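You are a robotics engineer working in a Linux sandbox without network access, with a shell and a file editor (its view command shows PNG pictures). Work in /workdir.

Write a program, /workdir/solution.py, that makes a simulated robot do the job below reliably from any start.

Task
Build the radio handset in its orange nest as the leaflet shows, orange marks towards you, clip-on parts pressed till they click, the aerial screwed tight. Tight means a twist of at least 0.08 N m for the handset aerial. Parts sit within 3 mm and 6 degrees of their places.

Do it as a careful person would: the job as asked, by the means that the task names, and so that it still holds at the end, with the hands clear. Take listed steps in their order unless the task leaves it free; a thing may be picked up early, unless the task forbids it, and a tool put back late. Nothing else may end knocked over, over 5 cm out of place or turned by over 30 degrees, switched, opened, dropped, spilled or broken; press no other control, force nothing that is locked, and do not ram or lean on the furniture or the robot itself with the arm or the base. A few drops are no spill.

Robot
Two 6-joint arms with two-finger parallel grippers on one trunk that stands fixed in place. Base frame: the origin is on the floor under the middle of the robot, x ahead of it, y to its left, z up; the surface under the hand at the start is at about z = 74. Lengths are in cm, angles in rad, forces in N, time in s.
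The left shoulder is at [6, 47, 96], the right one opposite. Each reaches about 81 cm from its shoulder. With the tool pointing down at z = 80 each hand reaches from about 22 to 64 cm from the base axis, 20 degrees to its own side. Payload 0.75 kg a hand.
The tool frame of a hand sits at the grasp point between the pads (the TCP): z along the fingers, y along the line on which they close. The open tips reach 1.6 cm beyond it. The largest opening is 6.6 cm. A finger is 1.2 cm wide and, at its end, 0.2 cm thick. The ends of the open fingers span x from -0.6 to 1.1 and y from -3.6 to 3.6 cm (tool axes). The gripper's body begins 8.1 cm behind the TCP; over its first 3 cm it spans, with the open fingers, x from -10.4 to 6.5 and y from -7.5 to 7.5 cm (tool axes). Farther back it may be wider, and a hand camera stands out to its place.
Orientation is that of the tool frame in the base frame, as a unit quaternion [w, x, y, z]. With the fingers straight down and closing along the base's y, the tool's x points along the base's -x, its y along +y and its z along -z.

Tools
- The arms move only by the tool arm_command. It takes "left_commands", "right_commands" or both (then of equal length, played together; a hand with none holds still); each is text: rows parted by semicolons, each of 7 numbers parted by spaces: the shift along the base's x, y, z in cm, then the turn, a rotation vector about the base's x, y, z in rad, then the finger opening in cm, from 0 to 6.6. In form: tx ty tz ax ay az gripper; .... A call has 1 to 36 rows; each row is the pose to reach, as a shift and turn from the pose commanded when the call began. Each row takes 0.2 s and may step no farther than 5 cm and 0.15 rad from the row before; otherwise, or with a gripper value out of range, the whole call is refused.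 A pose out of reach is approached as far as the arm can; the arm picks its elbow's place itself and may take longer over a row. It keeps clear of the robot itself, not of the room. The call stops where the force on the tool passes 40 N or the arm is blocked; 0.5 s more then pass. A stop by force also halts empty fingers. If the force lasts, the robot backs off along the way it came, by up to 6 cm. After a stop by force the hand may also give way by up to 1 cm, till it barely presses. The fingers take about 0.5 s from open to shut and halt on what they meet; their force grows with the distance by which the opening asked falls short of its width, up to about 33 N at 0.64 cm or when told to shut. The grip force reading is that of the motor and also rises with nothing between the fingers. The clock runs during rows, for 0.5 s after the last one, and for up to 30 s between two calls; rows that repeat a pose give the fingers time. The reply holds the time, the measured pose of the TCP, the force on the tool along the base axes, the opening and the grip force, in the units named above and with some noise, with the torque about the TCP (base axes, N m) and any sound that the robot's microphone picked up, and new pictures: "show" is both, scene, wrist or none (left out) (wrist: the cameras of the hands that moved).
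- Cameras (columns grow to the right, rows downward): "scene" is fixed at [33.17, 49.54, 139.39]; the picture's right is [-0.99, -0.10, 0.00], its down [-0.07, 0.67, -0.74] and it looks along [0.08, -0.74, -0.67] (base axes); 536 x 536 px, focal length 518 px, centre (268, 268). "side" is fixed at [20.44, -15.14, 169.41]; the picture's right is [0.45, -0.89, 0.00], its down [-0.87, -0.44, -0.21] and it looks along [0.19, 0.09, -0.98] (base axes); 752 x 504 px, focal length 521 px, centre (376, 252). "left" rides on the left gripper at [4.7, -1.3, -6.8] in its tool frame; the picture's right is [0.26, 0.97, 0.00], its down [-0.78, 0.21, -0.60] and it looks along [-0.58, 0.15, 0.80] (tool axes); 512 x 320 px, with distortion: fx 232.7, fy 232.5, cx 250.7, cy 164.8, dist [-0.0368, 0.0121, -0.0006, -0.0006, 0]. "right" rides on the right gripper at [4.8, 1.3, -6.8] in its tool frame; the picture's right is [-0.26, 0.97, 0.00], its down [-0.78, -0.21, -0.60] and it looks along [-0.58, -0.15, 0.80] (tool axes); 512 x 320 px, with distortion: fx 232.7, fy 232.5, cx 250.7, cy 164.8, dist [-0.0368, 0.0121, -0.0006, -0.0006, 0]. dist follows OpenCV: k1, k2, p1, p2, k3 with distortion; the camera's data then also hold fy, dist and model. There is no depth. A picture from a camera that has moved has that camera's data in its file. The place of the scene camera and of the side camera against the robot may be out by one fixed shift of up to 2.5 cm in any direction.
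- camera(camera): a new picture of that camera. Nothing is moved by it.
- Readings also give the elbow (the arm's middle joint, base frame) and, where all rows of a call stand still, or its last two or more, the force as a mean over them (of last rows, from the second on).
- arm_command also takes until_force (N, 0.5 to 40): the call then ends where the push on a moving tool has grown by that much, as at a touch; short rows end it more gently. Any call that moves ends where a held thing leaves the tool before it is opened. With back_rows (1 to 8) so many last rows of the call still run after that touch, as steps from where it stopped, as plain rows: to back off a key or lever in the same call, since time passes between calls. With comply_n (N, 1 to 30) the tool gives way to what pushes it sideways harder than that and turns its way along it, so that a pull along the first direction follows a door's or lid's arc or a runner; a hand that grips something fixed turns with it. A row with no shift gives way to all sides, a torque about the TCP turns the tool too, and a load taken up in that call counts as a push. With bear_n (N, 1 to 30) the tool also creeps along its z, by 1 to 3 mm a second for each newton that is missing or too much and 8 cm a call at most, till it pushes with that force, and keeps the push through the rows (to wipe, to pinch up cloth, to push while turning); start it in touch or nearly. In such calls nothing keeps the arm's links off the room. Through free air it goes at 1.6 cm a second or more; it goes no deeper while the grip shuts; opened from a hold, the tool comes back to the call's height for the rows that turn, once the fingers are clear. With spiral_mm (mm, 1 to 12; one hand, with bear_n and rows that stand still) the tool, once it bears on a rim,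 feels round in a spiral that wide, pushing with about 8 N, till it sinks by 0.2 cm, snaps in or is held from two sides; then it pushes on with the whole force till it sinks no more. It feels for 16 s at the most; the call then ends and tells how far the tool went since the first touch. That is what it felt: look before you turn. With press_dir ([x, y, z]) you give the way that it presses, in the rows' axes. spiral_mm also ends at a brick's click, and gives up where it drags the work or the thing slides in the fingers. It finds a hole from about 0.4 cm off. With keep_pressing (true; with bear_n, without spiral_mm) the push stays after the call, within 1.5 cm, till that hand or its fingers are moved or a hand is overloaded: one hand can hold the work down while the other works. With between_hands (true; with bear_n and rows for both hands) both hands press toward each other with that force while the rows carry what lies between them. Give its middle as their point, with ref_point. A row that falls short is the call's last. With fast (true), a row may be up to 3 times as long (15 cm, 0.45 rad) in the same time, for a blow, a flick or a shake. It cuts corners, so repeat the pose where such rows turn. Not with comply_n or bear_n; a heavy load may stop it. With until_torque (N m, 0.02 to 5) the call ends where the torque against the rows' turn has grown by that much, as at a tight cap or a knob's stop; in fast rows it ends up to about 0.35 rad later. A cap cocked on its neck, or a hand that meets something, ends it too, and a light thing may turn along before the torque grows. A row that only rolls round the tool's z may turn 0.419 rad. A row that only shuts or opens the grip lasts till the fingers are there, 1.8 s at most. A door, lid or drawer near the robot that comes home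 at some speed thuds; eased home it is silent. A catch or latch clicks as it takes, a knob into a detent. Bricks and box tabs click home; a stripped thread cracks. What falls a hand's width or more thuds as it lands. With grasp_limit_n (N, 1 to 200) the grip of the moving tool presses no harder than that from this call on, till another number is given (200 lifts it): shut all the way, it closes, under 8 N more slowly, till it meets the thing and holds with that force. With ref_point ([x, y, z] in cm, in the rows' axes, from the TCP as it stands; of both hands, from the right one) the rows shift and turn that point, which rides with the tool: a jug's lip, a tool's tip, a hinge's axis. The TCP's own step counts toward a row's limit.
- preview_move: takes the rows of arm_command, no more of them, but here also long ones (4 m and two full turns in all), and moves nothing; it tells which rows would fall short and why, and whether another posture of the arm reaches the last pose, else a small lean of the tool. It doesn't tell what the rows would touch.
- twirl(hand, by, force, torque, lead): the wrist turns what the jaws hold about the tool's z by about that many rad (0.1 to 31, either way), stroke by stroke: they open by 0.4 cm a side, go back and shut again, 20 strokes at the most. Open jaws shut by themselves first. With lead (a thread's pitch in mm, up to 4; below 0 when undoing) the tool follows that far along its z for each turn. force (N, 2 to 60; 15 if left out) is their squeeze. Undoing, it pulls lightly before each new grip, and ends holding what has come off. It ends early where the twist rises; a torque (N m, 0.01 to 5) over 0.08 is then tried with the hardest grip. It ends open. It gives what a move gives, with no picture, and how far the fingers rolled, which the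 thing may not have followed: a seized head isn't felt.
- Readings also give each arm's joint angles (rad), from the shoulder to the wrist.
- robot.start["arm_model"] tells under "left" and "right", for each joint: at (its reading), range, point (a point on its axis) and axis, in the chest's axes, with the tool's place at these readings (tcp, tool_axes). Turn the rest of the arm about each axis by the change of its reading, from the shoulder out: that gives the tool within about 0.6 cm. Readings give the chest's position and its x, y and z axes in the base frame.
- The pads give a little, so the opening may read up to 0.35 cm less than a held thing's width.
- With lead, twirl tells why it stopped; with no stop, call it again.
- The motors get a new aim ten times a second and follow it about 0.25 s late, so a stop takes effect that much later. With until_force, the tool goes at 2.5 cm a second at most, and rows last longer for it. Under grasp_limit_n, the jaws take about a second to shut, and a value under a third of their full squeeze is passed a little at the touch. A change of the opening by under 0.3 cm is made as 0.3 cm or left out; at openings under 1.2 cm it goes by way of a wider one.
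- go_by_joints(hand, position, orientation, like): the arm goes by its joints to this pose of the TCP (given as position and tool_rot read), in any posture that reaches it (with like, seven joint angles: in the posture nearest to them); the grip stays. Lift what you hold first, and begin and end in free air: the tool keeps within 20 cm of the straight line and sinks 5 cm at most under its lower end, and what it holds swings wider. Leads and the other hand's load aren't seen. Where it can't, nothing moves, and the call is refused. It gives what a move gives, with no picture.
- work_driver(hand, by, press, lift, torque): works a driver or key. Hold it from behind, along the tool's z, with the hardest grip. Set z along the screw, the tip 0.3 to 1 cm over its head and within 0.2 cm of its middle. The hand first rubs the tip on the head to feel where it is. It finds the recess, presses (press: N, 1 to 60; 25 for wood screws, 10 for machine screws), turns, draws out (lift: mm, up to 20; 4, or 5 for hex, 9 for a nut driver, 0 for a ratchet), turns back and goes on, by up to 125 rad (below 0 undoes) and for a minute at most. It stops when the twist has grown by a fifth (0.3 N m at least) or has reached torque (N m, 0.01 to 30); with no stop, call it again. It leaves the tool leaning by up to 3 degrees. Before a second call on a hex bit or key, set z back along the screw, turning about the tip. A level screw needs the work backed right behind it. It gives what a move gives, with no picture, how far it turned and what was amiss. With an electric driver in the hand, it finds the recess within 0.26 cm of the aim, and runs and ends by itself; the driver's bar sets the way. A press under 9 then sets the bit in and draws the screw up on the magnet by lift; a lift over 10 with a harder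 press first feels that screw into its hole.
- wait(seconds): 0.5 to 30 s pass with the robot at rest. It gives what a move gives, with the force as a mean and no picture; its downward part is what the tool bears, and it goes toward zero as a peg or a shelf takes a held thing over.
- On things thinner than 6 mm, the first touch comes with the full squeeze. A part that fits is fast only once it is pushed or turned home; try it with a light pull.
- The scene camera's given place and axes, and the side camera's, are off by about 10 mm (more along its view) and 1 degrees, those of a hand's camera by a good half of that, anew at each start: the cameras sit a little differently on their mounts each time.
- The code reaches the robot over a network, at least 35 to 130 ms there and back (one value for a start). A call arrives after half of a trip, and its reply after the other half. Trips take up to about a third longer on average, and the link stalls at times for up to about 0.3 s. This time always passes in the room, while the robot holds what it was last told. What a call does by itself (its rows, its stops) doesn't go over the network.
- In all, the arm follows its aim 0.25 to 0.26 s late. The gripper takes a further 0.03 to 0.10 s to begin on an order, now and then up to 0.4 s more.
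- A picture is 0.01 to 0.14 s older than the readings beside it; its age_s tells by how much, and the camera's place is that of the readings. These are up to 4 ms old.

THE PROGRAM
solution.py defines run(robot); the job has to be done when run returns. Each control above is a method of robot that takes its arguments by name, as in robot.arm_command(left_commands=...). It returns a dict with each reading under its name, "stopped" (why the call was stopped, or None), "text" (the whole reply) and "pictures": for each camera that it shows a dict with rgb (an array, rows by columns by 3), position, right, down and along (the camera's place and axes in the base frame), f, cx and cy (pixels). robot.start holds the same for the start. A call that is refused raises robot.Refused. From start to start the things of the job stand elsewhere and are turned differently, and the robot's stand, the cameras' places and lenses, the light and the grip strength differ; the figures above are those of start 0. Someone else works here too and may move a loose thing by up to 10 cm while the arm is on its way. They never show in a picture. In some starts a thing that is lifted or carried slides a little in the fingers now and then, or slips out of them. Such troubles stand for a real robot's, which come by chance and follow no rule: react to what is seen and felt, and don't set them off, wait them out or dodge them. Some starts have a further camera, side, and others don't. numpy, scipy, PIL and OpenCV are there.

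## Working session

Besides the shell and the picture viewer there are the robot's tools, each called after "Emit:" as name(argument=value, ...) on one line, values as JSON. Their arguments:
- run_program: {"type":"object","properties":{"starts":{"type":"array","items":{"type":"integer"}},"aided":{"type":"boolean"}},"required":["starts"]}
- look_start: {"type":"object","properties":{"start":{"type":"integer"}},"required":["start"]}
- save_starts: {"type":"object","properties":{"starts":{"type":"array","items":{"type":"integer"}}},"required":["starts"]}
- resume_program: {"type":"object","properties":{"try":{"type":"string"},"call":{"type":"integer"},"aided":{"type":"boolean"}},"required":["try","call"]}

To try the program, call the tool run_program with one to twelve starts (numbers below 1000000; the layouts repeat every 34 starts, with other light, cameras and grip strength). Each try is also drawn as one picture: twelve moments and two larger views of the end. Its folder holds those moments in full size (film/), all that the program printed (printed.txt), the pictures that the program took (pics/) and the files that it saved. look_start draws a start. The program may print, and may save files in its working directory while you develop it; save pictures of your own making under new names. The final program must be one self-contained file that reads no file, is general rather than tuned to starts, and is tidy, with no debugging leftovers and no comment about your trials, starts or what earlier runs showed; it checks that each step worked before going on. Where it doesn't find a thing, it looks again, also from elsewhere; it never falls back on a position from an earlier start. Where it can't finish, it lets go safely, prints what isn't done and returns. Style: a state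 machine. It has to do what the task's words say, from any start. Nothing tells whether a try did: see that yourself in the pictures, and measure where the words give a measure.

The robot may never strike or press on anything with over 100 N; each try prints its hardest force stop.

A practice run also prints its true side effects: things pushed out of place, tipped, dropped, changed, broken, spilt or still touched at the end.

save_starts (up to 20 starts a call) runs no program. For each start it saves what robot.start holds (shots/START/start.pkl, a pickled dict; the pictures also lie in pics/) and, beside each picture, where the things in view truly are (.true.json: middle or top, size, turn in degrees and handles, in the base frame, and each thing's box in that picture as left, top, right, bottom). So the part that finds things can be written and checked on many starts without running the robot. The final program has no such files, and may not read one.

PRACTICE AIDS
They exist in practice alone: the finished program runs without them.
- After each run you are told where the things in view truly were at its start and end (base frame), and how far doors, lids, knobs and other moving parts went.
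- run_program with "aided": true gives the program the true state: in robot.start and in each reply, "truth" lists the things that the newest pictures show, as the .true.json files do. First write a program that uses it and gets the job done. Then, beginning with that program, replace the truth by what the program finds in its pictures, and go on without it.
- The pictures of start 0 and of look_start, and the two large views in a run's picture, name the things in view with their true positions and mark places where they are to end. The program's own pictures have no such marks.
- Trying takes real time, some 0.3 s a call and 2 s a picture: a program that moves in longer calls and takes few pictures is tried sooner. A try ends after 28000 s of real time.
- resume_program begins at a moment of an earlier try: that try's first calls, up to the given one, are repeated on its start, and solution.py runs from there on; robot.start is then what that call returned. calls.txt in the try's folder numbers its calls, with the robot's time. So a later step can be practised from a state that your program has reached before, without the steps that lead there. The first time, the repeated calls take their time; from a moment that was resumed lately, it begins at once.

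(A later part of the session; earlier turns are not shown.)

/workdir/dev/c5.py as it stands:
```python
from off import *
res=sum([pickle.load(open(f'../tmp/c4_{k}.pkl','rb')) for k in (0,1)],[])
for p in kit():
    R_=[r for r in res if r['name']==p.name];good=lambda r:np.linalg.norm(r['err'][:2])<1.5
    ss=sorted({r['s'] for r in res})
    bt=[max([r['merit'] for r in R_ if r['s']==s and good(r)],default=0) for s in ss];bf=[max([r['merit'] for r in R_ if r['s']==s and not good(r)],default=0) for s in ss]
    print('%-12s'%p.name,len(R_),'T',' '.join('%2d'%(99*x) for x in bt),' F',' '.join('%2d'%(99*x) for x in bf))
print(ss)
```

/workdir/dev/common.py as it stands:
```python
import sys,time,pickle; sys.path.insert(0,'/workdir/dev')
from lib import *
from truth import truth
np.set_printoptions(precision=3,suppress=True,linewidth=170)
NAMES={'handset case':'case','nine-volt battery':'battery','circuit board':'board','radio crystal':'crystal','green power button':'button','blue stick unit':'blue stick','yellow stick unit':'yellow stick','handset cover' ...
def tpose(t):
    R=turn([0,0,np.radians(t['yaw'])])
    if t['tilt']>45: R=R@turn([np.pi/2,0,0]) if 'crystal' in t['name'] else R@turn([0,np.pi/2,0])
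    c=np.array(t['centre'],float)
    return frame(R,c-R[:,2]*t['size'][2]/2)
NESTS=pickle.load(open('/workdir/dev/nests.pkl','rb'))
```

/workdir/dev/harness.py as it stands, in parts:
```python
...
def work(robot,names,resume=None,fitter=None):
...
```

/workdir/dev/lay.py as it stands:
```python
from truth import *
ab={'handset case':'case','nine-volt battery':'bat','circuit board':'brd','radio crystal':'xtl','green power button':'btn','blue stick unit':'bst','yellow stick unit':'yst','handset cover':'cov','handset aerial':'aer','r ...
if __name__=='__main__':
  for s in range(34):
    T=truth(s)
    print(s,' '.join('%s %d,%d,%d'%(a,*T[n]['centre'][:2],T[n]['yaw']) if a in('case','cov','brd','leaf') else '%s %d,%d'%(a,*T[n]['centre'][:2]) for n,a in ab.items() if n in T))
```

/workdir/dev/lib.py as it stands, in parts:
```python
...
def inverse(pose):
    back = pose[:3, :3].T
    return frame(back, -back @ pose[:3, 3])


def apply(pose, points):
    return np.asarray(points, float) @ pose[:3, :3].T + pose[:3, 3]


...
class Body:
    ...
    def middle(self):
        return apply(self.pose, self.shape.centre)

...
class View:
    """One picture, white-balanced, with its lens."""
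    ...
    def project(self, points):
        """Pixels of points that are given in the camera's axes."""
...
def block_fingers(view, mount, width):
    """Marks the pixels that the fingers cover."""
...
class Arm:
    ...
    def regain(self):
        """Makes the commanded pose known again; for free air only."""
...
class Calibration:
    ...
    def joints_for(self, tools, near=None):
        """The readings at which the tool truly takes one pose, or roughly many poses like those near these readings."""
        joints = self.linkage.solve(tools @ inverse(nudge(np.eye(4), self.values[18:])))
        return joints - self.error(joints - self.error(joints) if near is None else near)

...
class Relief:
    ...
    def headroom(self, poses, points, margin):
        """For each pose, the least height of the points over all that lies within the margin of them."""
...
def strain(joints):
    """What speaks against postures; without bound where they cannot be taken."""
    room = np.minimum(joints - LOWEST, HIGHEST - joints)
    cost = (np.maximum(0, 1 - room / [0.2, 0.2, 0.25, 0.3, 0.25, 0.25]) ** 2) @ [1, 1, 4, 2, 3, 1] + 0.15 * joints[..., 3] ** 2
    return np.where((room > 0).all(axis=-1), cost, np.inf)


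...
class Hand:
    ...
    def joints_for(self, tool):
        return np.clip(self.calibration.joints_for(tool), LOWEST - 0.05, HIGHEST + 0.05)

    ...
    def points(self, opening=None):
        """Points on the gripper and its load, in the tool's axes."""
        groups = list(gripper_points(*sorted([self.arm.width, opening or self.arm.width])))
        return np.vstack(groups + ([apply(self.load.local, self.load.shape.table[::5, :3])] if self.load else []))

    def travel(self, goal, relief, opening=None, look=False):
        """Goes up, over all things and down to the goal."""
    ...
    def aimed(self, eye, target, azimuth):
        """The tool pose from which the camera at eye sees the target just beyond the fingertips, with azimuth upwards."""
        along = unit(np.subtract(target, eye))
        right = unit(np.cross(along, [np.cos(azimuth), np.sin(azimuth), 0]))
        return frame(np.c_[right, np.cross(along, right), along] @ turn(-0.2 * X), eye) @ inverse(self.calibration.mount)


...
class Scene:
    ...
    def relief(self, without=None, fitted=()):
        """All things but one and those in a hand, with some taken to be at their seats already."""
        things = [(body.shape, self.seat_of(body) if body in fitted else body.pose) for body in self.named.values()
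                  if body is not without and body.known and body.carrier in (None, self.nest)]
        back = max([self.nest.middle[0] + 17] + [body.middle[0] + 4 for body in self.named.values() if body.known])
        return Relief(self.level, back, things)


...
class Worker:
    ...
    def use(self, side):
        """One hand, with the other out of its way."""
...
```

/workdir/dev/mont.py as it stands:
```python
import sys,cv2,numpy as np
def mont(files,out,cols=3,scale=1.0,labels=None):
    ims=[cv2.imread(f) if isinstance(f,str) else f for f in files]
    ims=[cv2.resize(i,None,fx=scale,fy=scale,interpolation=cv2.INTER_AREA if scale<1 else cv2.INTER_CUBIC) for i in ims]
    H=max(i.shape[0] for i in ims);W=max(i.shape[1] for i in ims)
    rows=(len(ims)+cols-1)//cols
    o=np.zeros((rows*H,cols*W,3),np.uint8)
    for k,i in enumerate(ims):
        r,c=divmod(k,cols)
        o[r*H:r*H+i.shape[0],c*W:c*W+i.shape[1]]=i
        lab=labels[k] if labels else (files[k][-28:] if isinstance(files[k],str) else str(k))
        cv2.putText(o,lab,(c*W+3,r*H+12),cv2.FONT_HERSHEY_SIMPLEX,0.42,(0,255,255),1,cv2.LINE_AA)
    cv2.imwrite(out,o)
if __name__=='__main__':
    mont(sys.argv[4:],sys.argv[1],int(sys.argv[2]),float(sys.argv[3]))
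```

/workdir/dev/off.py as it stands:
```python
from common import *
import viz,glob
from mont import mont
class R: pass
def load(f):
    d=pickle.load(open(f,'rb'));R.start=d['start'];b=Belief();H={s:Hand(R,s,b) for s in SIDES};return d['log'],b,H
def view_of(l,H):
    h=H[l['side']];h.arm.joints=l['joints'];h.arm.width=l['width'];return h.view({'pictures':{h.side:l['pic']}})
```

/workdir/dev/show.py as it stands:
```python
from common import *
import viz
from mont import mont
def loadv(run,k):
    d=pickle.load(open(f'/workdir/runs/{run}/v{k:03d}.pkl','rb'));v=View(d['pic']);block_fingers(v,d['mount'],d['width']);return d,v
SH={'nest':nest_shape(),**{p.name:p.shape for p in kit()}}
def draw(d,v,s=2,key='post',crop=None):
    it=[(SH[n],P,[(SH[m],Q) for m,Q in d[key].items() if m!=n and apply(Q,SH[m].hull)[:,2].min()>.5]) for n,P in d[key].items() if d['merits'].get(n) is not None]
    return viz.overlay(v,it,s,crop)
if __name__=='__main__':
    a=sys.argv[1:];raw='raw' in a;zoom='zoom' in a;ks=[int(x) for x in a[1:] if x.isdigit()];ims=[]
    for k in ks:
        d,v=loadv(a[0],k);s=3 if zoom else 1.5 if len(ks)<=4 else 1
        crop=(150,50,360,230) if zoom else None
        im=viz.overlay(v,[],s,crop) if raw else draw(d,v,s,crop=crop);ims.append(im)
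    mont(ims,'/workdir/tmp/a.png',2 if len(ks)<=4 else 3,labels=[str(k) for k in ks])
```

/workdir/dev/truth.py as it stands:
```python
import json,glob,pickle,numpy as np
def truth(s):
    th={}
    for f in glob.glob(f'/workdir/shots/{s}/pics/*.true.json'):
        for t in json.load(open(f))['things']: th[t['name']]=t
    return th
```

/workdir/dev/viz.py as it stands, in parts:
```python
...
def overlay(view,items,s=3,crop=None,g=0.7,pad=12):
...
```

View /workdir/tmp/a.png

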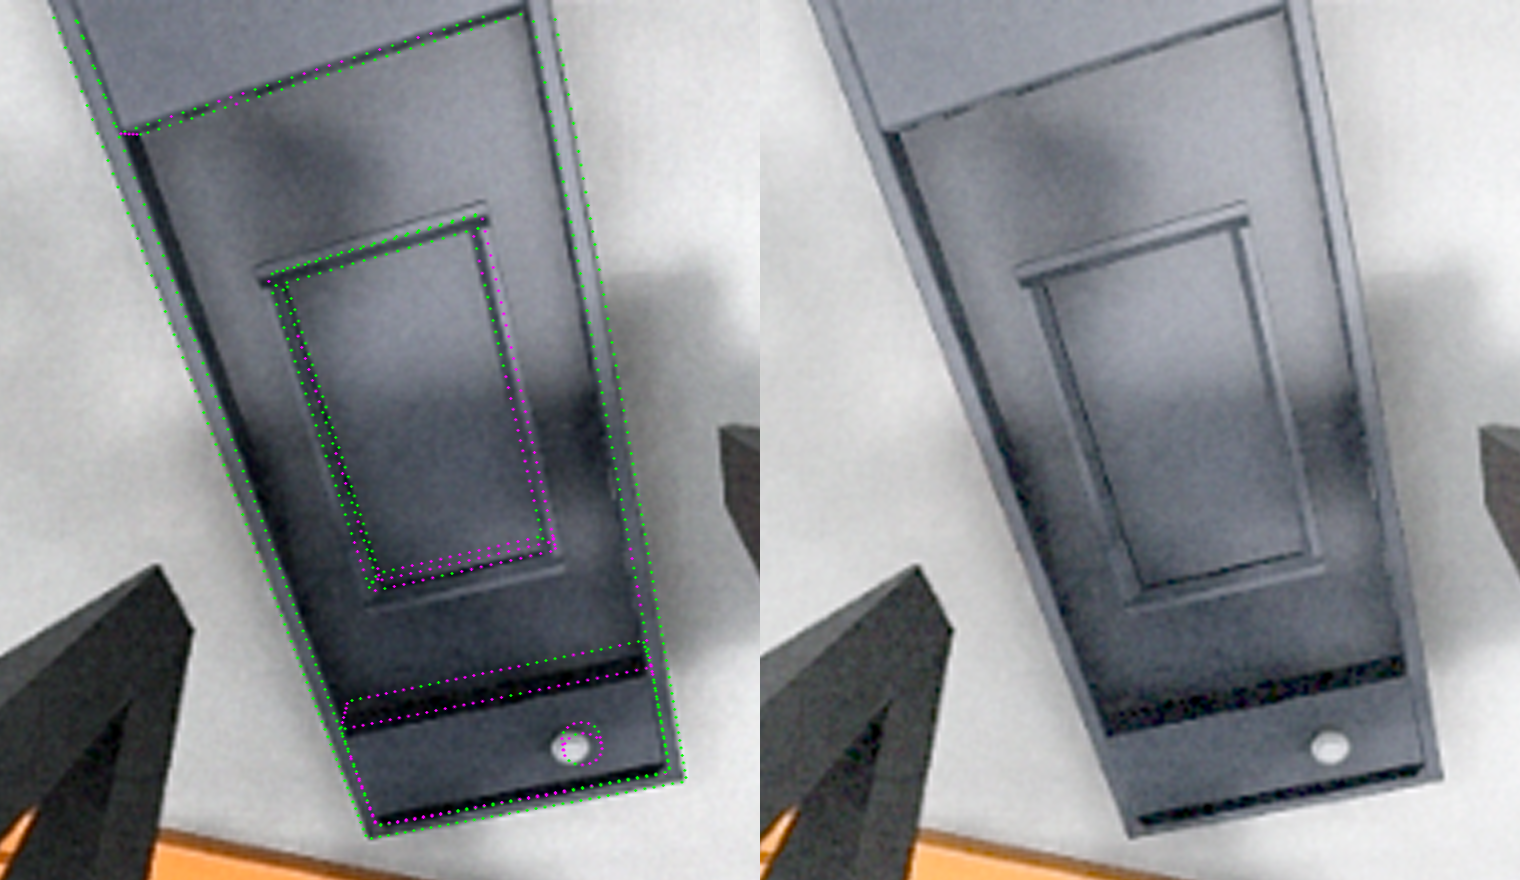

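```bash
cd /workdir/dev; cat m3.py | head -90; python3 lay.py | sed -n '22p'; python3 c5.py
```

```text
from m2 import *
import base0 as b
P={}
P['board']=dict(b0=1.06,b1=1.2,fx=4.2,fa=1.35,ft=.21,fh=.27,cx=0,cy=1.1,ca=.67,cb=.43,ct=.22,ch=.32,px=1.1,py=-1.3,pr=.3,ph=.27,l0=4.83,l1=6.4,ly=2.26)
P['cover']=dict(h=3.2,hx=4.2,hy=0,hr=1.075,bx=1.1,by=-1.3,br=.7,lx=-1.3,ly=-1.4,lr=.29,lh=.3,ax=0,ay=1.45,ar=.23,ah=.8,mx=1.5,m0=.03,m1=.65)
P['case']=dict(f=.2,h=1.2,t=.25,e0=4.6,eh=1.15,px=5.7,py=1.3,pr=.3,ph=.35,bx=0,by=0,ba=2.33,bb=1.37,bt=.16,bh=.32,mx=1.75,m0=.4,m1=1.1)
P['nest']=dict(z=.4,a=9.2,b=4.3,sx=8.55,sy=3.65,sh=.03,sr=.27,g0=4.65,f0=7.1,f1=7.4,y0=2.95,y1=3.3,fh=.3)
P['battery']=dict(a0=2.4,a1=2.05,b=1.3,h=1.7,ty=.64,r1=.4,r2=.3)
P['stick']=dict(a=1.3,h=1.2,r0=.9,r1=.65,h1=1.8,r2=.45,h2=2.7,r3=.3,h3=3.2)
P['cap']=dict(r=.9,h0=1.2,r1=.75,h=1.4)
P['lens']=dict(r=.6,h0=1.0,r1=.4,h=1.35)
P['button']=dict(r=.6,h0=2.25,r1=.4,h=2.5,b=.35)
P['aerial']=dict(r=1.,h0=2.2,h1=2.7,r1=.3,h2=8.2,r2=.42,h=9.)
P['crystal']=dict(a=.65,b=.4,h=1.4)
def case(p):
    s=Shape()
    s.box((-7,7),(-2.9,2.9),(0,p['f']),None)
    s.box((-7,7),(-2.9,2.9),(0,p['h']),'dark',solid=False)
    rim(s,0,0,7-p['t'],2.9-p['t'],p['t'],p['f'],p['h'],None)
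    s.box((p['t']-7,7-p['t']),(p['t']-2.9,2.9-p['t']),(p['f'],p['h']),'plain',solid=False)
    for k in(-1,1):
        s.box((k*p['e0'],k*(7-p['t'])),(p['t']-2.9,2.9-p['t']),(p['f'],p['eh']),'plain')
        s.lathe(k*p['px'],p['py'],[(p['pr'],p['eh']),(p['pr'],p['eh']+p['ph'])],'light')
    rim(s,p['bx'],p['by'],p['ba'],p['bb'],p['bt'],p['f'],p['f']+p['bh'],'plain')
    s.patch([(x,-2.92,z) for x,z in((-p['mx'],p['m0']),(p['mx'],p['m0']),(p['mx'],p['m1']),(-p['mx'],p['m1']))],-Y,'orange')
    return s
def battery(p):
    s=Shape().box((-p['a0'],p['a1']),(-p['b'],p['b']),(0,p['h']),'orange',.5)
    t=Shape().lathe(-p['h']/2,p['ty'],[(p['r1'],p['a1']),(p['r1'],2.4)],'plain').lathe(-p['h']/2,-p['ty'],[(p['r2'],p['a1']),(p['r2'],2.4)],'plain')
    return s.add(t,frame(turn([0,np.pi/2,0])))
def stick(paint):
    def f(p):
        s=Shape().box((-p['a'],p['a']),(-p['a'],p['a']),(0,p['h']),paint,.6)
        s.lathe(0,0,[(p['r0'],p['h']),(p['r1'],p['h1'])],'dark',.5)
        s.lathe(0,0,[(p['r2'],p['h1']),(p['r2'],p['h2'])],'plain',.5)
        return s.lathe(0,0,[(p['r3'],p['h2']),(p['r3'],p['h3'])],'plain',.5)
    return f
def knob(paint):
    def f(p):
        s=Shape().lathe(0,0,[(p['r'],0),(p['r'],p['h0']),(p['r1'],p['h'])],paint,0)
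        return s.disc(0,0,0,p['b'],'dark',-Z) if 'b' in p else s
    return f
def aerial(p):
    s=Shape().lathe(0,0,[(p['r'],0),(p['r'],p['h0']),(p['r1'],p['h1'])],'dark',0)
    return s.lathe(0,0,[(p['r1'],p['h1']),(p['r1'],p['h2'])],'dark',0).lathe(0,0,[(p['r2'],p['h2']),(p['r2'],p['h'])],'dark',0)
def crystal(p): return Shape().box((-p['a'],p['a']),(-p['b'],p['b']),(0,p['h']),'plain',1)
B={'nest':('nest',nest),'handset case':('case',case),'circuit board':('board',board),'handset cover':('cover',cover),'nine-volt battery':('battery',battery),
'blue stick unit':('stick',stick('blue')),'yellow stick unit':('stick',stick('yellow')),'blue thumb cap':('cap',knob('blue')),'yellow thumb cap':('cap',knob('yellow')),'red lamp lens':('lens',knob('red')),'green power button':('button',knob('green')),'handset aerial':('aerial',aerial),'radio crystal':('crystal',crystal)}
def tpose(t,sgn=1):
    R=turn([0,0,np.radians(t['yaw'])])
    if t['tilt']>45: R=R@turn([sgn*np.pi/2,0,0])
    c=np.array(t['centre'],float)
    if t['tilt']<45: c[2]=74+t['size'][2]/2
    return frame(R,c-R[:,2]*t['size'][2]/2)
def mkv(l):
    v=View(l[2])
    if l[1]=='right': polys=[[(0,200),(90,190),(183,132),(199,150),(150,320),(0,320)],[(308,96),(512,120),(512,320),(395,320),(308,135)]]
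    else: polys=[[(0,140),(185,102),(188,140),(85,320),(0,320)],[(322,140),(400,190),(512,205),(512,320),(350,320),(308,165)]]
    for p in polys: cv2.fillPoly(v.blocked,[np.array(p)],1)
    return v
def scene_fit(v,SH,W):
    world=Shape()
    for n in W:
        if np.linalg.norm(W[n][:3,3]-v.pose[:3,3])<45: world.add(SH[n],W[n])
    best=None;T0=inverse(v.pose)
    for roll,dz in product((-3,0,3),(0,)):
        sc,T=slide_search(v,world,frame(turn([0,0,np.radians(roll)]))@T0,30,swing=True)
        F=firmness(T,np.eye(3),0.06,1.0,about=v.pose[:3,3])
        m=refine(v,world,T,T,F,reaches=(14,10,8,6,4,3,2,1.5,1.5))
        if best is None or m.share>best.share: best=m
    return best
if __name__=='__main__':
    SH={n:f(P[k]) for n,(k,f) in B.items()}
    data=[]
    for s,LL,nestp in ((21,L,(41.6,-3.7,-89)),(1,pickle.load(open('../runs/007_start1/log.pkl','rb'))[0],None)):
        TT=truth(s);W={n:tpose(TT[n]) for n in B if n in TT}
        if nestp is None:
            v=View(pickle.load(open(f'../shots/{s}/start.pkl','rb'))['pictures']['side'])
            v=mkv(LL[1]);m=max([coarse(v,SH['nest'],frame(turn([0,0,np.radians(a)]),(x,y,74)),40) for a in(-100,-90,-80) for x in(44,47) for y in (-9,-6)],key=lambda m:m.share)
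            N=v.pose@m.pose;nestp=(N[0,3],N[1,3],np.degrees(heading(N)));print(nestp,m.share)
        W['nest']=frame(turn([0,0,np.radians(nestp[2])]),(*nestp[:2],74))
        C=[]
        for i,l in enumerate(LL):
            v=mkv(l);m=scene_fit(v,SH,W);C.append(inverse(m.pose));print(s,i,l[0],round(m.share,2),int(m.count),np.degrees(gap(v.told,C[-1])[:3]),gap(v.told,C[-1])[3:])
        data.append((s,LL,W,C))
    pickle.dump(data,open('m3.pkl','wb'))
    s,LL,W,C=data[1]
    mont([overlay(mkv(LL[i]),[(SH[n],inverse(C[i])@W[n]) for n in W],1.6) for i in (0,6,9,11,14,17)],'../tmp/m.png',2,1)
21 case 28,-2,28 bat 47,-23 brd 46,24,34 xtl 48,0 btn 36,18 bst 50,-14 yst 37,-31 cov 48,11,-177 aer 54,-22 len 36,-20 bcp 62,-24 ycp 29,-20 leaf 69,0,-90
case         122 T 55 25 72 69 51  F 36 33 31 34 47
battery      78 T 82 77 82 95  0  F 46  0 94 43 49
board        40 T 70 67 80 67 70  F 11 10  8  6  0
button       93 T 78 64 82 89 96  F 73 76 79 64 72
crystal      150 T 50 40  0 63  0  F 76 65 70 62 65
blue stick   94 T 79 80 83 84 85  F 54 72 76 44 55
yellow stick 103 T 67 72 80 86  0  F 40 54 64 57 74
cover        150 T 59 89 95 90 92  F 60 71 47 39 52
aerial       150 T  0 81 90 91 90  F 63 92 71 93 65
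lens         45 T 79 76 87 81 86  F 43  0 65 29 28
blue cap     106 T 94 93 88 98 88  F 64 66 79 68 77
yellow cap   108 T 93 75  0 91 93  F 67 61 73 73 94
[0, 10, 13, 16, 24]
```

```bash
cd /workdir; cat > solution.py <<'E'
import sys; sys.path.insert(0,'/workdir/dev')
from harness import *
def run(robot):
    w,robot=work(robot,[])
    sc=w.scene;rel=sc.relief();log=[]
    items=sorted(sc.named.values(),key=lambda b:(b.middle[1]>-3,b.middle[1]))
    for b in items:
        c=b.middle;h=w.use('left' if c[1]>-3 else 'right');size=np.ptp(b.shape.hull,axis=0).max()
        cands=[];pts=h.points(6.6)
        for el,da,az in product((85,60,42),range(0,360,30),range(0,360,30)):
            d=np.array([np.cos(np.radians(da))*np.cos(np.radians(el)),np.sin(np.radians(da))*np.cos(np.radians(el)),np.sin(np.radians(el))])
            for dist in (9+.35*size,11+.35*size):
                T=h.aimed(c+dist*d,c,np.radians(az));q=h.calibration.joints_for(T);cost=strain(q)
                if cost<1.5 and T[2,2]<-.55 and rel.headroom(T[None],pts,1.2)[0]>1.0: cands.append((cost+.3*dist,d,T,q));break
        got=[]
        for k in range(4 if size>10 else 3):
            if not cands: break
            e=min(cands,key=lambda e:e[0]+.5*np.abs(e[3]-h.arm.joints).max()-4*min([np.linalg.norm(e[1]-g) for g in got],default=0));got.append(e[1])
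            try: v=h.travel(e[2],rel,6.6,look=True)
            except Setback: h.arm.regain();continue
            log.append(dict(name=b.name,pic=v.picture,mount=h.calibration.mount,width=v.width,cam=v.pose,joints=v.joints,side=h.side,world={o.name:o.pose for o in sc.named.values()}))
            pickle.dump(log,open('log.pkl','wb'))
E
```

```text
(no output)
```

Emit:
run_program(starts=[21,1], aided=true)

```text
start 21: the program ran to its end; ended at 265 s after 57 calls; force stops 0; side effects: none; picture: runs/016_start21/film.png
truly, at the start (base frame, cm): handset case middle [28.1, -2.7, 74.8], turned 28.0 degrees; nine-volt battery middle [47.3, -23.2, 74.8], turned 122.0 degrees; circuit board middle [46.3, 24.1, 74.8], turned 34.0 degrees; radio crystal middle [48.6, 0.2, 74.4], turned 150.0 degrees; green power button middle [36.4, 18.4, 74.6], turned -3.0 degrees; blue stick unit middle [50.3, -14.1, 75.3], turned -8.0 degrees; yellow stick unit middle [37.5, -31.6, 75.3], turned -149.0 degrees; handset cover middle [48.2, 11.7, 76.0], turned -177.0 degrees; handset aerial middle [54.0, -22.7, 78.5], turned -89.0 degrees; red lamp lens middle [36.1, -20.0, 74.7], turned 121.0 degrees; blue thumb cap middle [62.5, -24.5, 74.7], turned 137.0 degrees; yellow thumb cap middle [29.6, -20.1, 74.7], turned 112.0 degrees; handset leaflet middle [69.1, -0.1, 87.3], turned -90.0 degrees; new white gear middle [35.2, 35.5, 75.1], turned -90.0 degrees
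truly, at the end (base frame, cm): handset case middle [28.1, -2.7, 74.8], turned 28.0 degrees; nine-volt battery middle [47.3, -23.2, 74.8], turned 122.0 degrees; circuit board middle [46.3, 24.1, 74.8], turned 34.0 degrees; radio crystal middle [48.6, 0.2, 74.4], turned 150.0 degrees; green power button middle [36.4, 18.4, 74.6], turned -3.0 degrees; blue stick unit middle [50.3, -14.1, 75.3], turned -8.0 degrees; yellow stick unit middle [37.5, -31.6, 75.3], turned -149.0 degrees; handset cover middle [48.2, 11.7, 76.0], turned -177.0 degrees; handset aerial middle [54.0, -22.7, 78.5], turned -89.0 degrees; red lamp lens middle [36.1, -20.0, 74.7], turned 121.0 degrees; blue thumb cap middle [62.5, -24.5, 74.7], turned 137.0 degrees; yellow thumb cap middle [29.6, -20.1, 74.7], turned 112.0 degrees; new white gear middle [35.2, 35.5, 75.1], turned -90.0 degrees; green gear middle [42.2, 45.9, 76.2], turned -90.0 degrees; orange gear middle [42.2, 49.2, 75.9], turned -90.0 degrees; red thumb nut middle [42.2, 52.0, 80.3], turned -90.0 degrees

start 1: the program ran to its end; ended at 250 s after 59 calls; force stops 0; side effects: none; picture: runs/016_start1/film.png
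truly, at the start (base frame, cm): handset case middle [34.2, 0.8, 74.8], turned -108.0 degrees; nine-volt battery middle [45.4, -33.3, 74.8], turned -144.0 degrees; circuit board middle [45.5, 15.8, 74.8], turned -108.0 degrees; radio crystal middle [38.5, -17.0, 74.4], turned 138.0 degrees; green power button middle [36.5, -12.7, 74.6], turned 180.0 degrees; blue stick unit middle [30.4, -29.2, 75.3], turned -85.0 degrees; yellow stick unit middle [37.0, -29.4, 75.3], turned -155.0 degrees; handset cover middle [58.0, -9.1, 76.0], turned -88.0 degrees; handset aerial middle [51.0, -24.9, 78.5], turned -107.0 degrees; red lamp lens middle [57.2, 3.9, 74.7], turned -132.0 degrees; blue thumb cap middle [56.2, -20.5, 74.7], turned 14.0 degrees; yellow thumb cap middle [52.5, -11.4, 74.7], turned -165.0 degrees; new white gear middle [40.2, 30.5, 75.1], turned -90.0 degrees; green gear middle [47.2, 40.9, 76.2], turned -90.0 degrees; handset leaflet middle [76.8, -6.6, 87.3], turned -98.0 degrees
truly, at the end (base frame, cm): handset case middle [34.2, 0.8, 74.8], turned -108.0 degrees; nine-volt battery middle [45.4, -33.3, 74.8], turned -144.0 degrees; circuit board middle [45.5, 15.8, 74.8], turned -108.0 degrees; radio crystal middle [38.5, -17.0, 74.4], turned 138.0 degrees; green power button middle [36.5, -12.7, 74.6], turned 180.0 degrees; blue stick unit middle [30.4, -29.2, 75.3], turned -85.0 degrees; yellow stick unit middle [37.0, -29.4, 75.3], turned -155.0 degrees; handset cover middle [58.0, -9.1, 76.0], turned -88.0 degrees; handset aerial middle [51.0, -24.9, 78.5], turned -107.0 degrees; red lamp lens middle [61.0, -0.4, 74.7], turned -139.0 degrees; blue thumb cap middle [56.2, -20.5, 74.7], turned 14.0 degrees; yellow thumb cap middle [52.5, -11.4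, 74.7], turned -165.0 degrees; new white gear middle [40.2, 30.5, 75.1], turned -90.0 degrees; clear bridge middle [47.2, 47.0, 79.1], turned -90.0 degrees; blue gear middle [47.2, 47.0, 76.8], turned -90.0 degrees; red thumb nut middle [47.2, 47.0, 80.3], turned -90.0 degrees
```

```bash
cd /workdir/dev; export OPENBLAS_NUM_THREADS=1; cat > ph.py <<'E'
from show import *
def photos(name=None):
    out=[]
    for s in (21,1):
        for l in pickle.load(open(f'/workdir/runs/016_start{s}/log.pkl','rb')):
            if name is None or l['name'] in name:
                v=View(l['pic']);block_fingers(v,l['mount'],l['width']);v.pose=l['cam'];l['v']=v;l['s']=s;l['P']=inverse(l['cam'])@l['world'][l['name']];out.append(l)
    return out
def cropof(l,sh=None,pad=14,P=None):
    px=l['v'].project(apply(l['P'] if P is None else P,(sh or SH[l['name']]).hull));c=(px.min(0)+px.max(0))/2;r=np.ptp(px,axis=0).max()/2+pad
    return c,r
def tile(l,items,S=480,pad=14,g=.6,P=None):
    c,r=cropof(l,pad=pad,P=P);s=S/2/r
    im=viz.overlay(l['v'],items,s,None,g);M=np.float32([[1,0,S/2-(c[0]+.5)*s],[0,1,S/2-(c[1]+.5)*s]])
    return cv2.warpAffine(im,M,(S,S))
def sheet(ims,cols=4,f='/workdir/tmp/a.png'):
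    ims=ims+[0*ims[0]]*(-len(ims)%cols);cv2.imwrite(f,np.vstack([np.hstack(ims[k:k+cols]) for k in range(0,len(ims),cols)]))
if __name__=='__main__':
    L=photos(sys.argv[1].split(','));sheet([tile(l,[],int(sys.argv[2])) for l in L],int(sys.argv[3]))
E
python3 ph.py case 480 4
```

```text
(no output)
```

View /workdir/tmp/a.png

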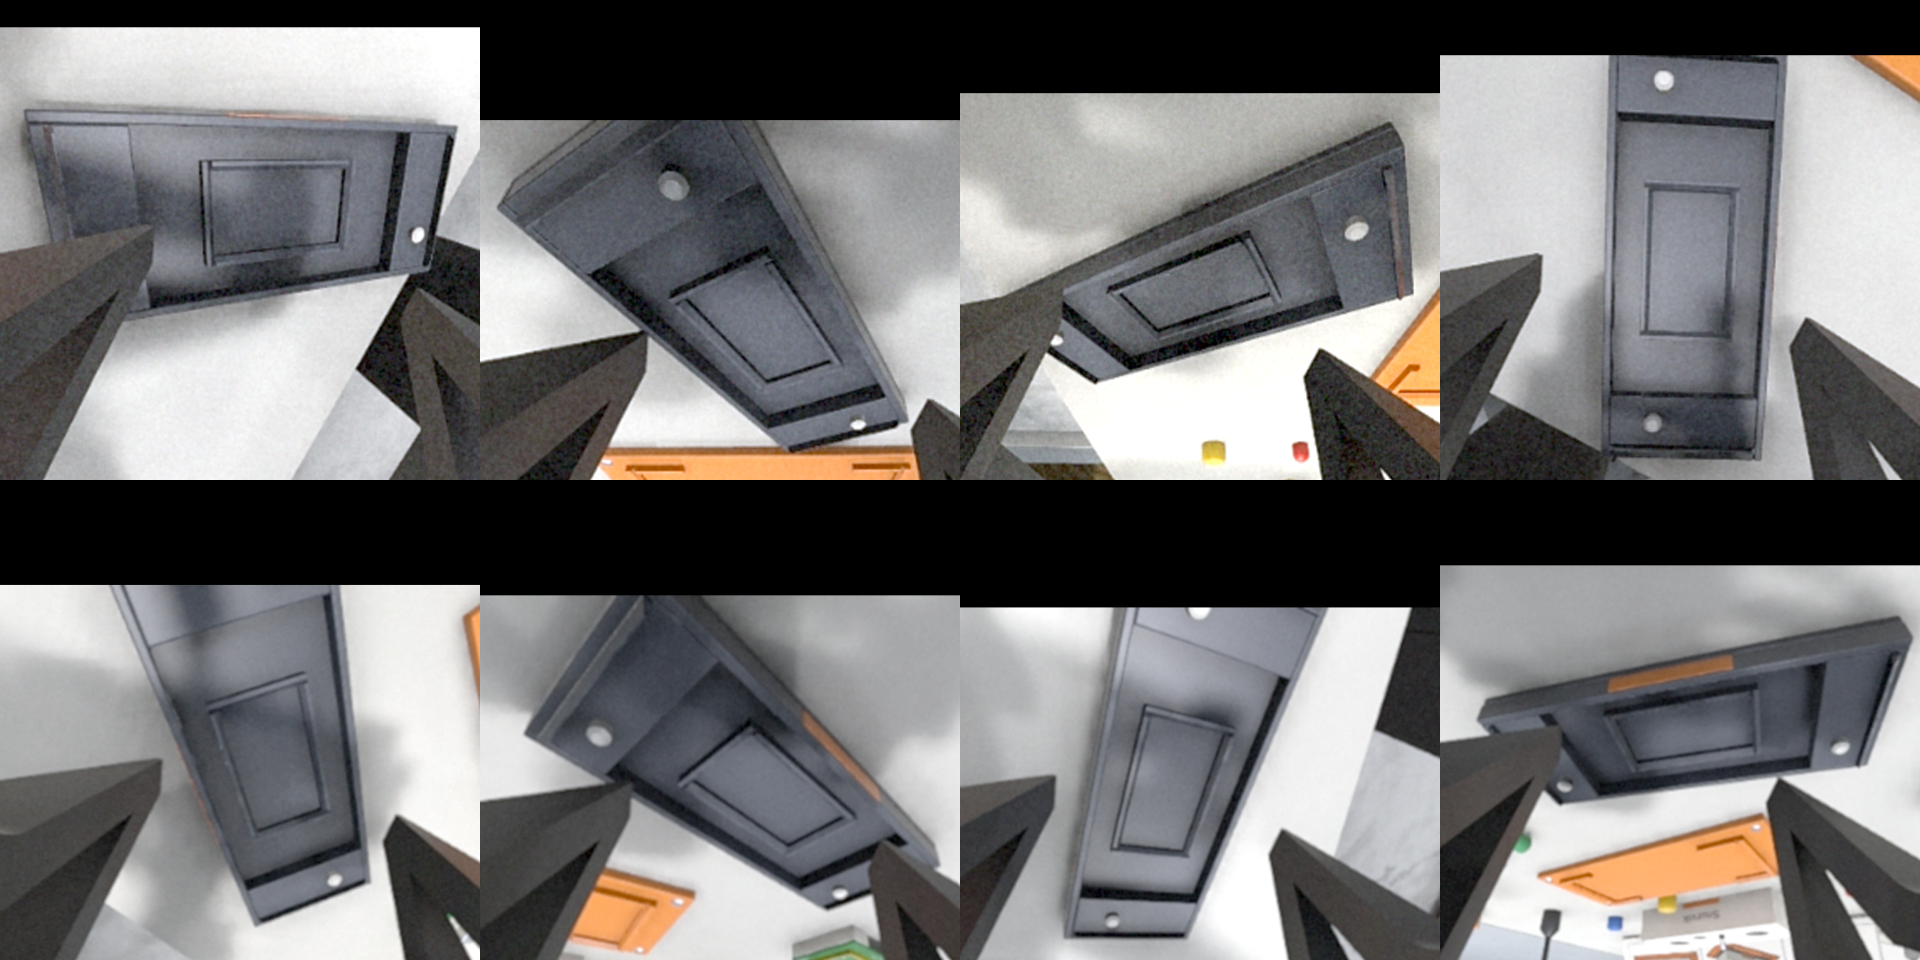

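```bash
cd /workdir/dev; export OPENBLAS_NUM_THREADS=1; cat > d2.py <<'E'
from ph import *
def zoomat(l,p,r,S=640,g=.45,items=[],gain=1):
    P=l['P'];c=l['v'].project(apply(P,p));rr=r*232/apply(P,p)[2];s=S/2/rr
    v=l['v'];keep=v.rgb;v.rgb=cv2.GaussianBlur(keep,(0,0),.6)*gain
    im=viz.overlay(v,items,s,None,g);v.rgb=keep;M=np.float32([[1,0,S/2-(c[0]+.5)*s],[0,1,S/2-(c[1]+.5)*s]])
    return cv2.warpAffine(im,M,(S,S))
if __name__=='__main__':
  L=photos(['case'])
  ims=[]
  for i,x in ((0,6),(0,-6),(2,6),(2,-6),(7,6),(7,-6),(1,6),(1,-6),(5,6),(5,-6)):
    ims.append(zoomat(L[i],[x,0,1],4,gain=2.2,g=.8))
  sheet([ims[k] for k in (0,1,2,3,4,5,6,7)][:6],3)
E
python3 d2.py
```

```text
(no output)
```

View /workdir/tmp/a.png

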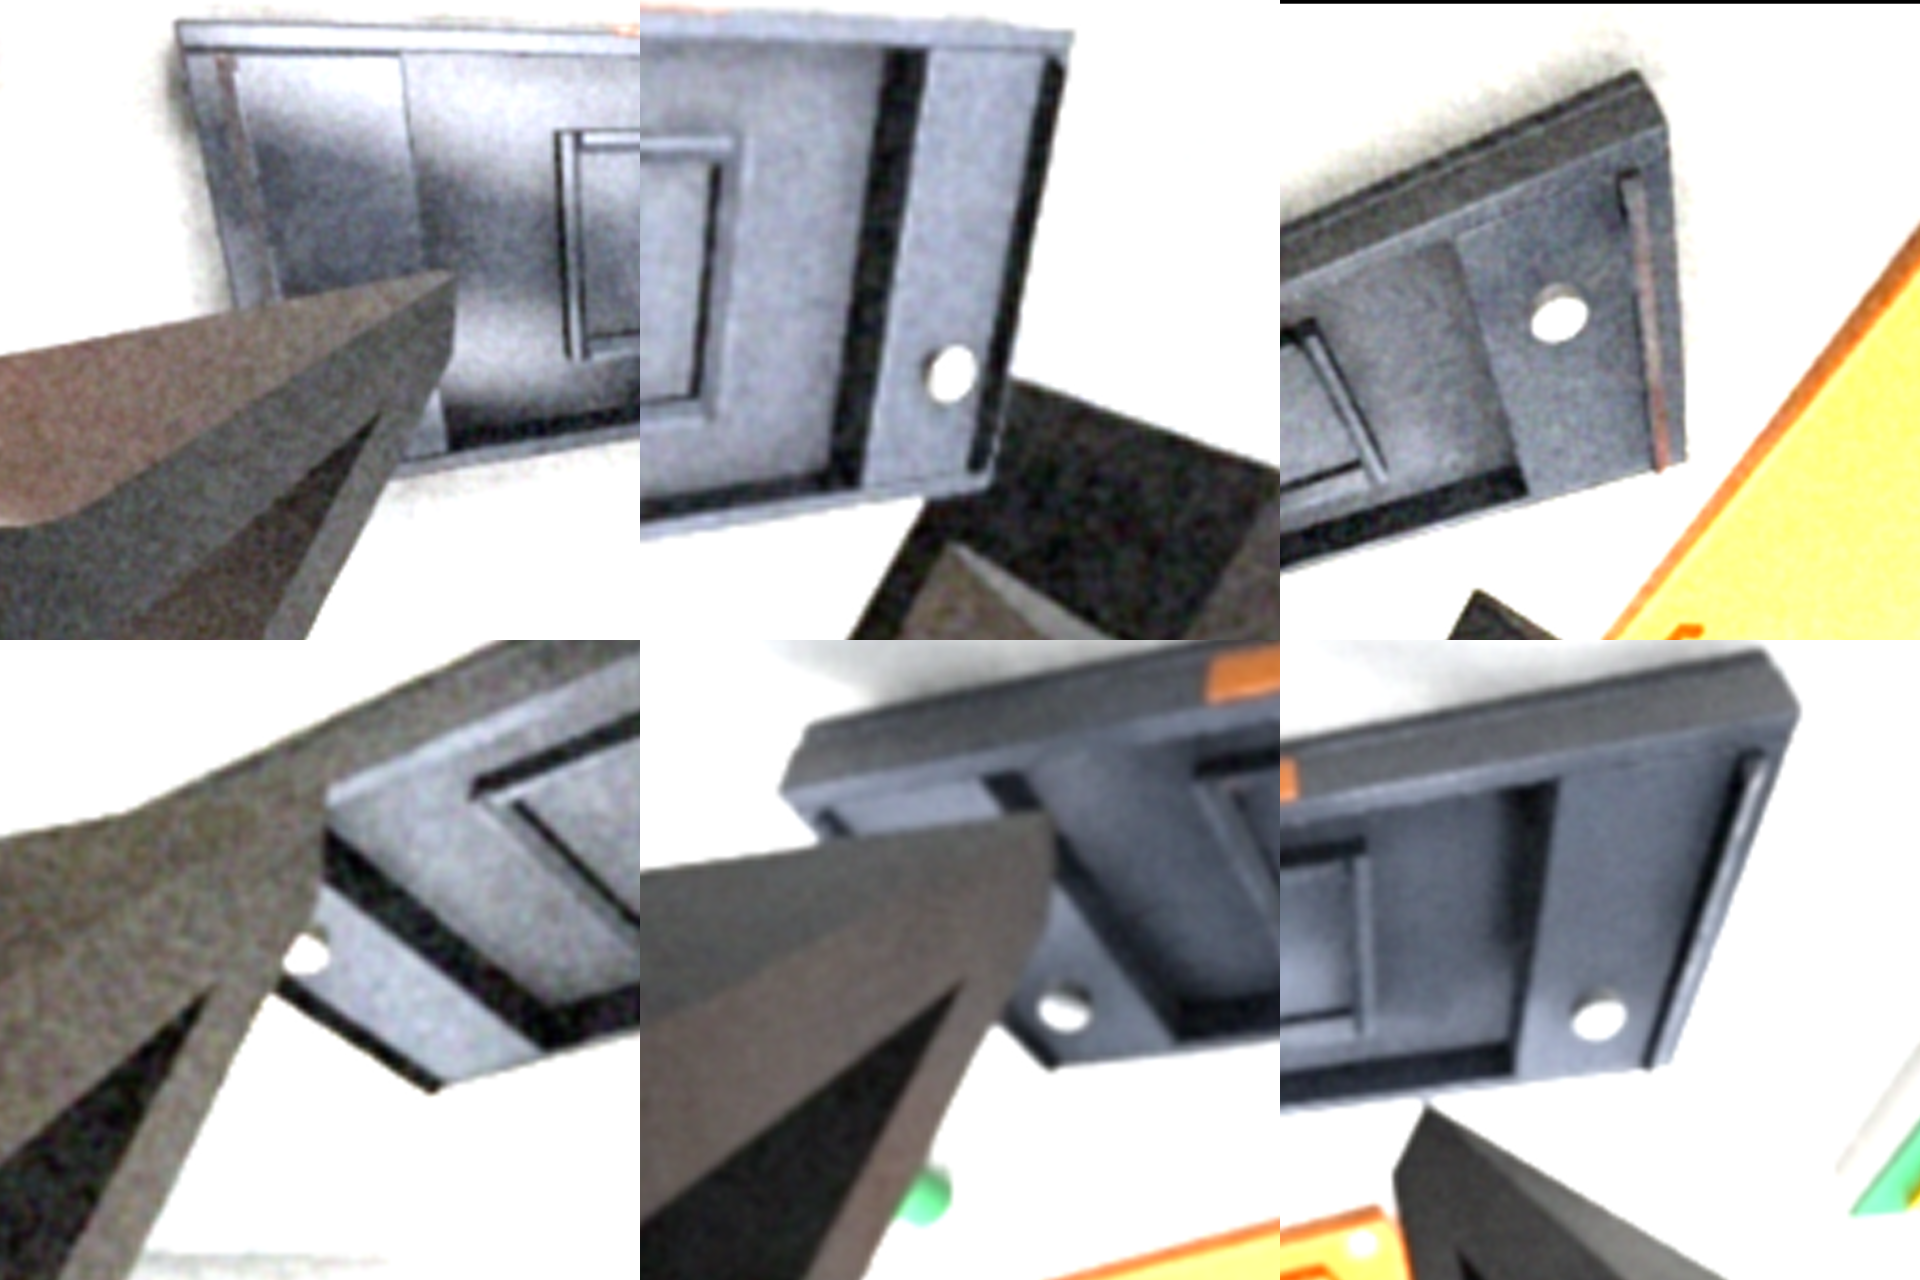

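```bash
cd /workdir/dev; export OPENBLAS_NUM_THREADS=1; python3 ph.py board 480 4; cp ../tmp/a.png ../tmp/b.png; python3 ph.py cover,nest 480 4;cp ../tmp/a.png ../tmp/c.png; python3 ph.py "battery,crystal,button,blue stick,yellow stick,aerial,lens,blue cap,yellow cap" 210 9
```

```text
(no output)
```

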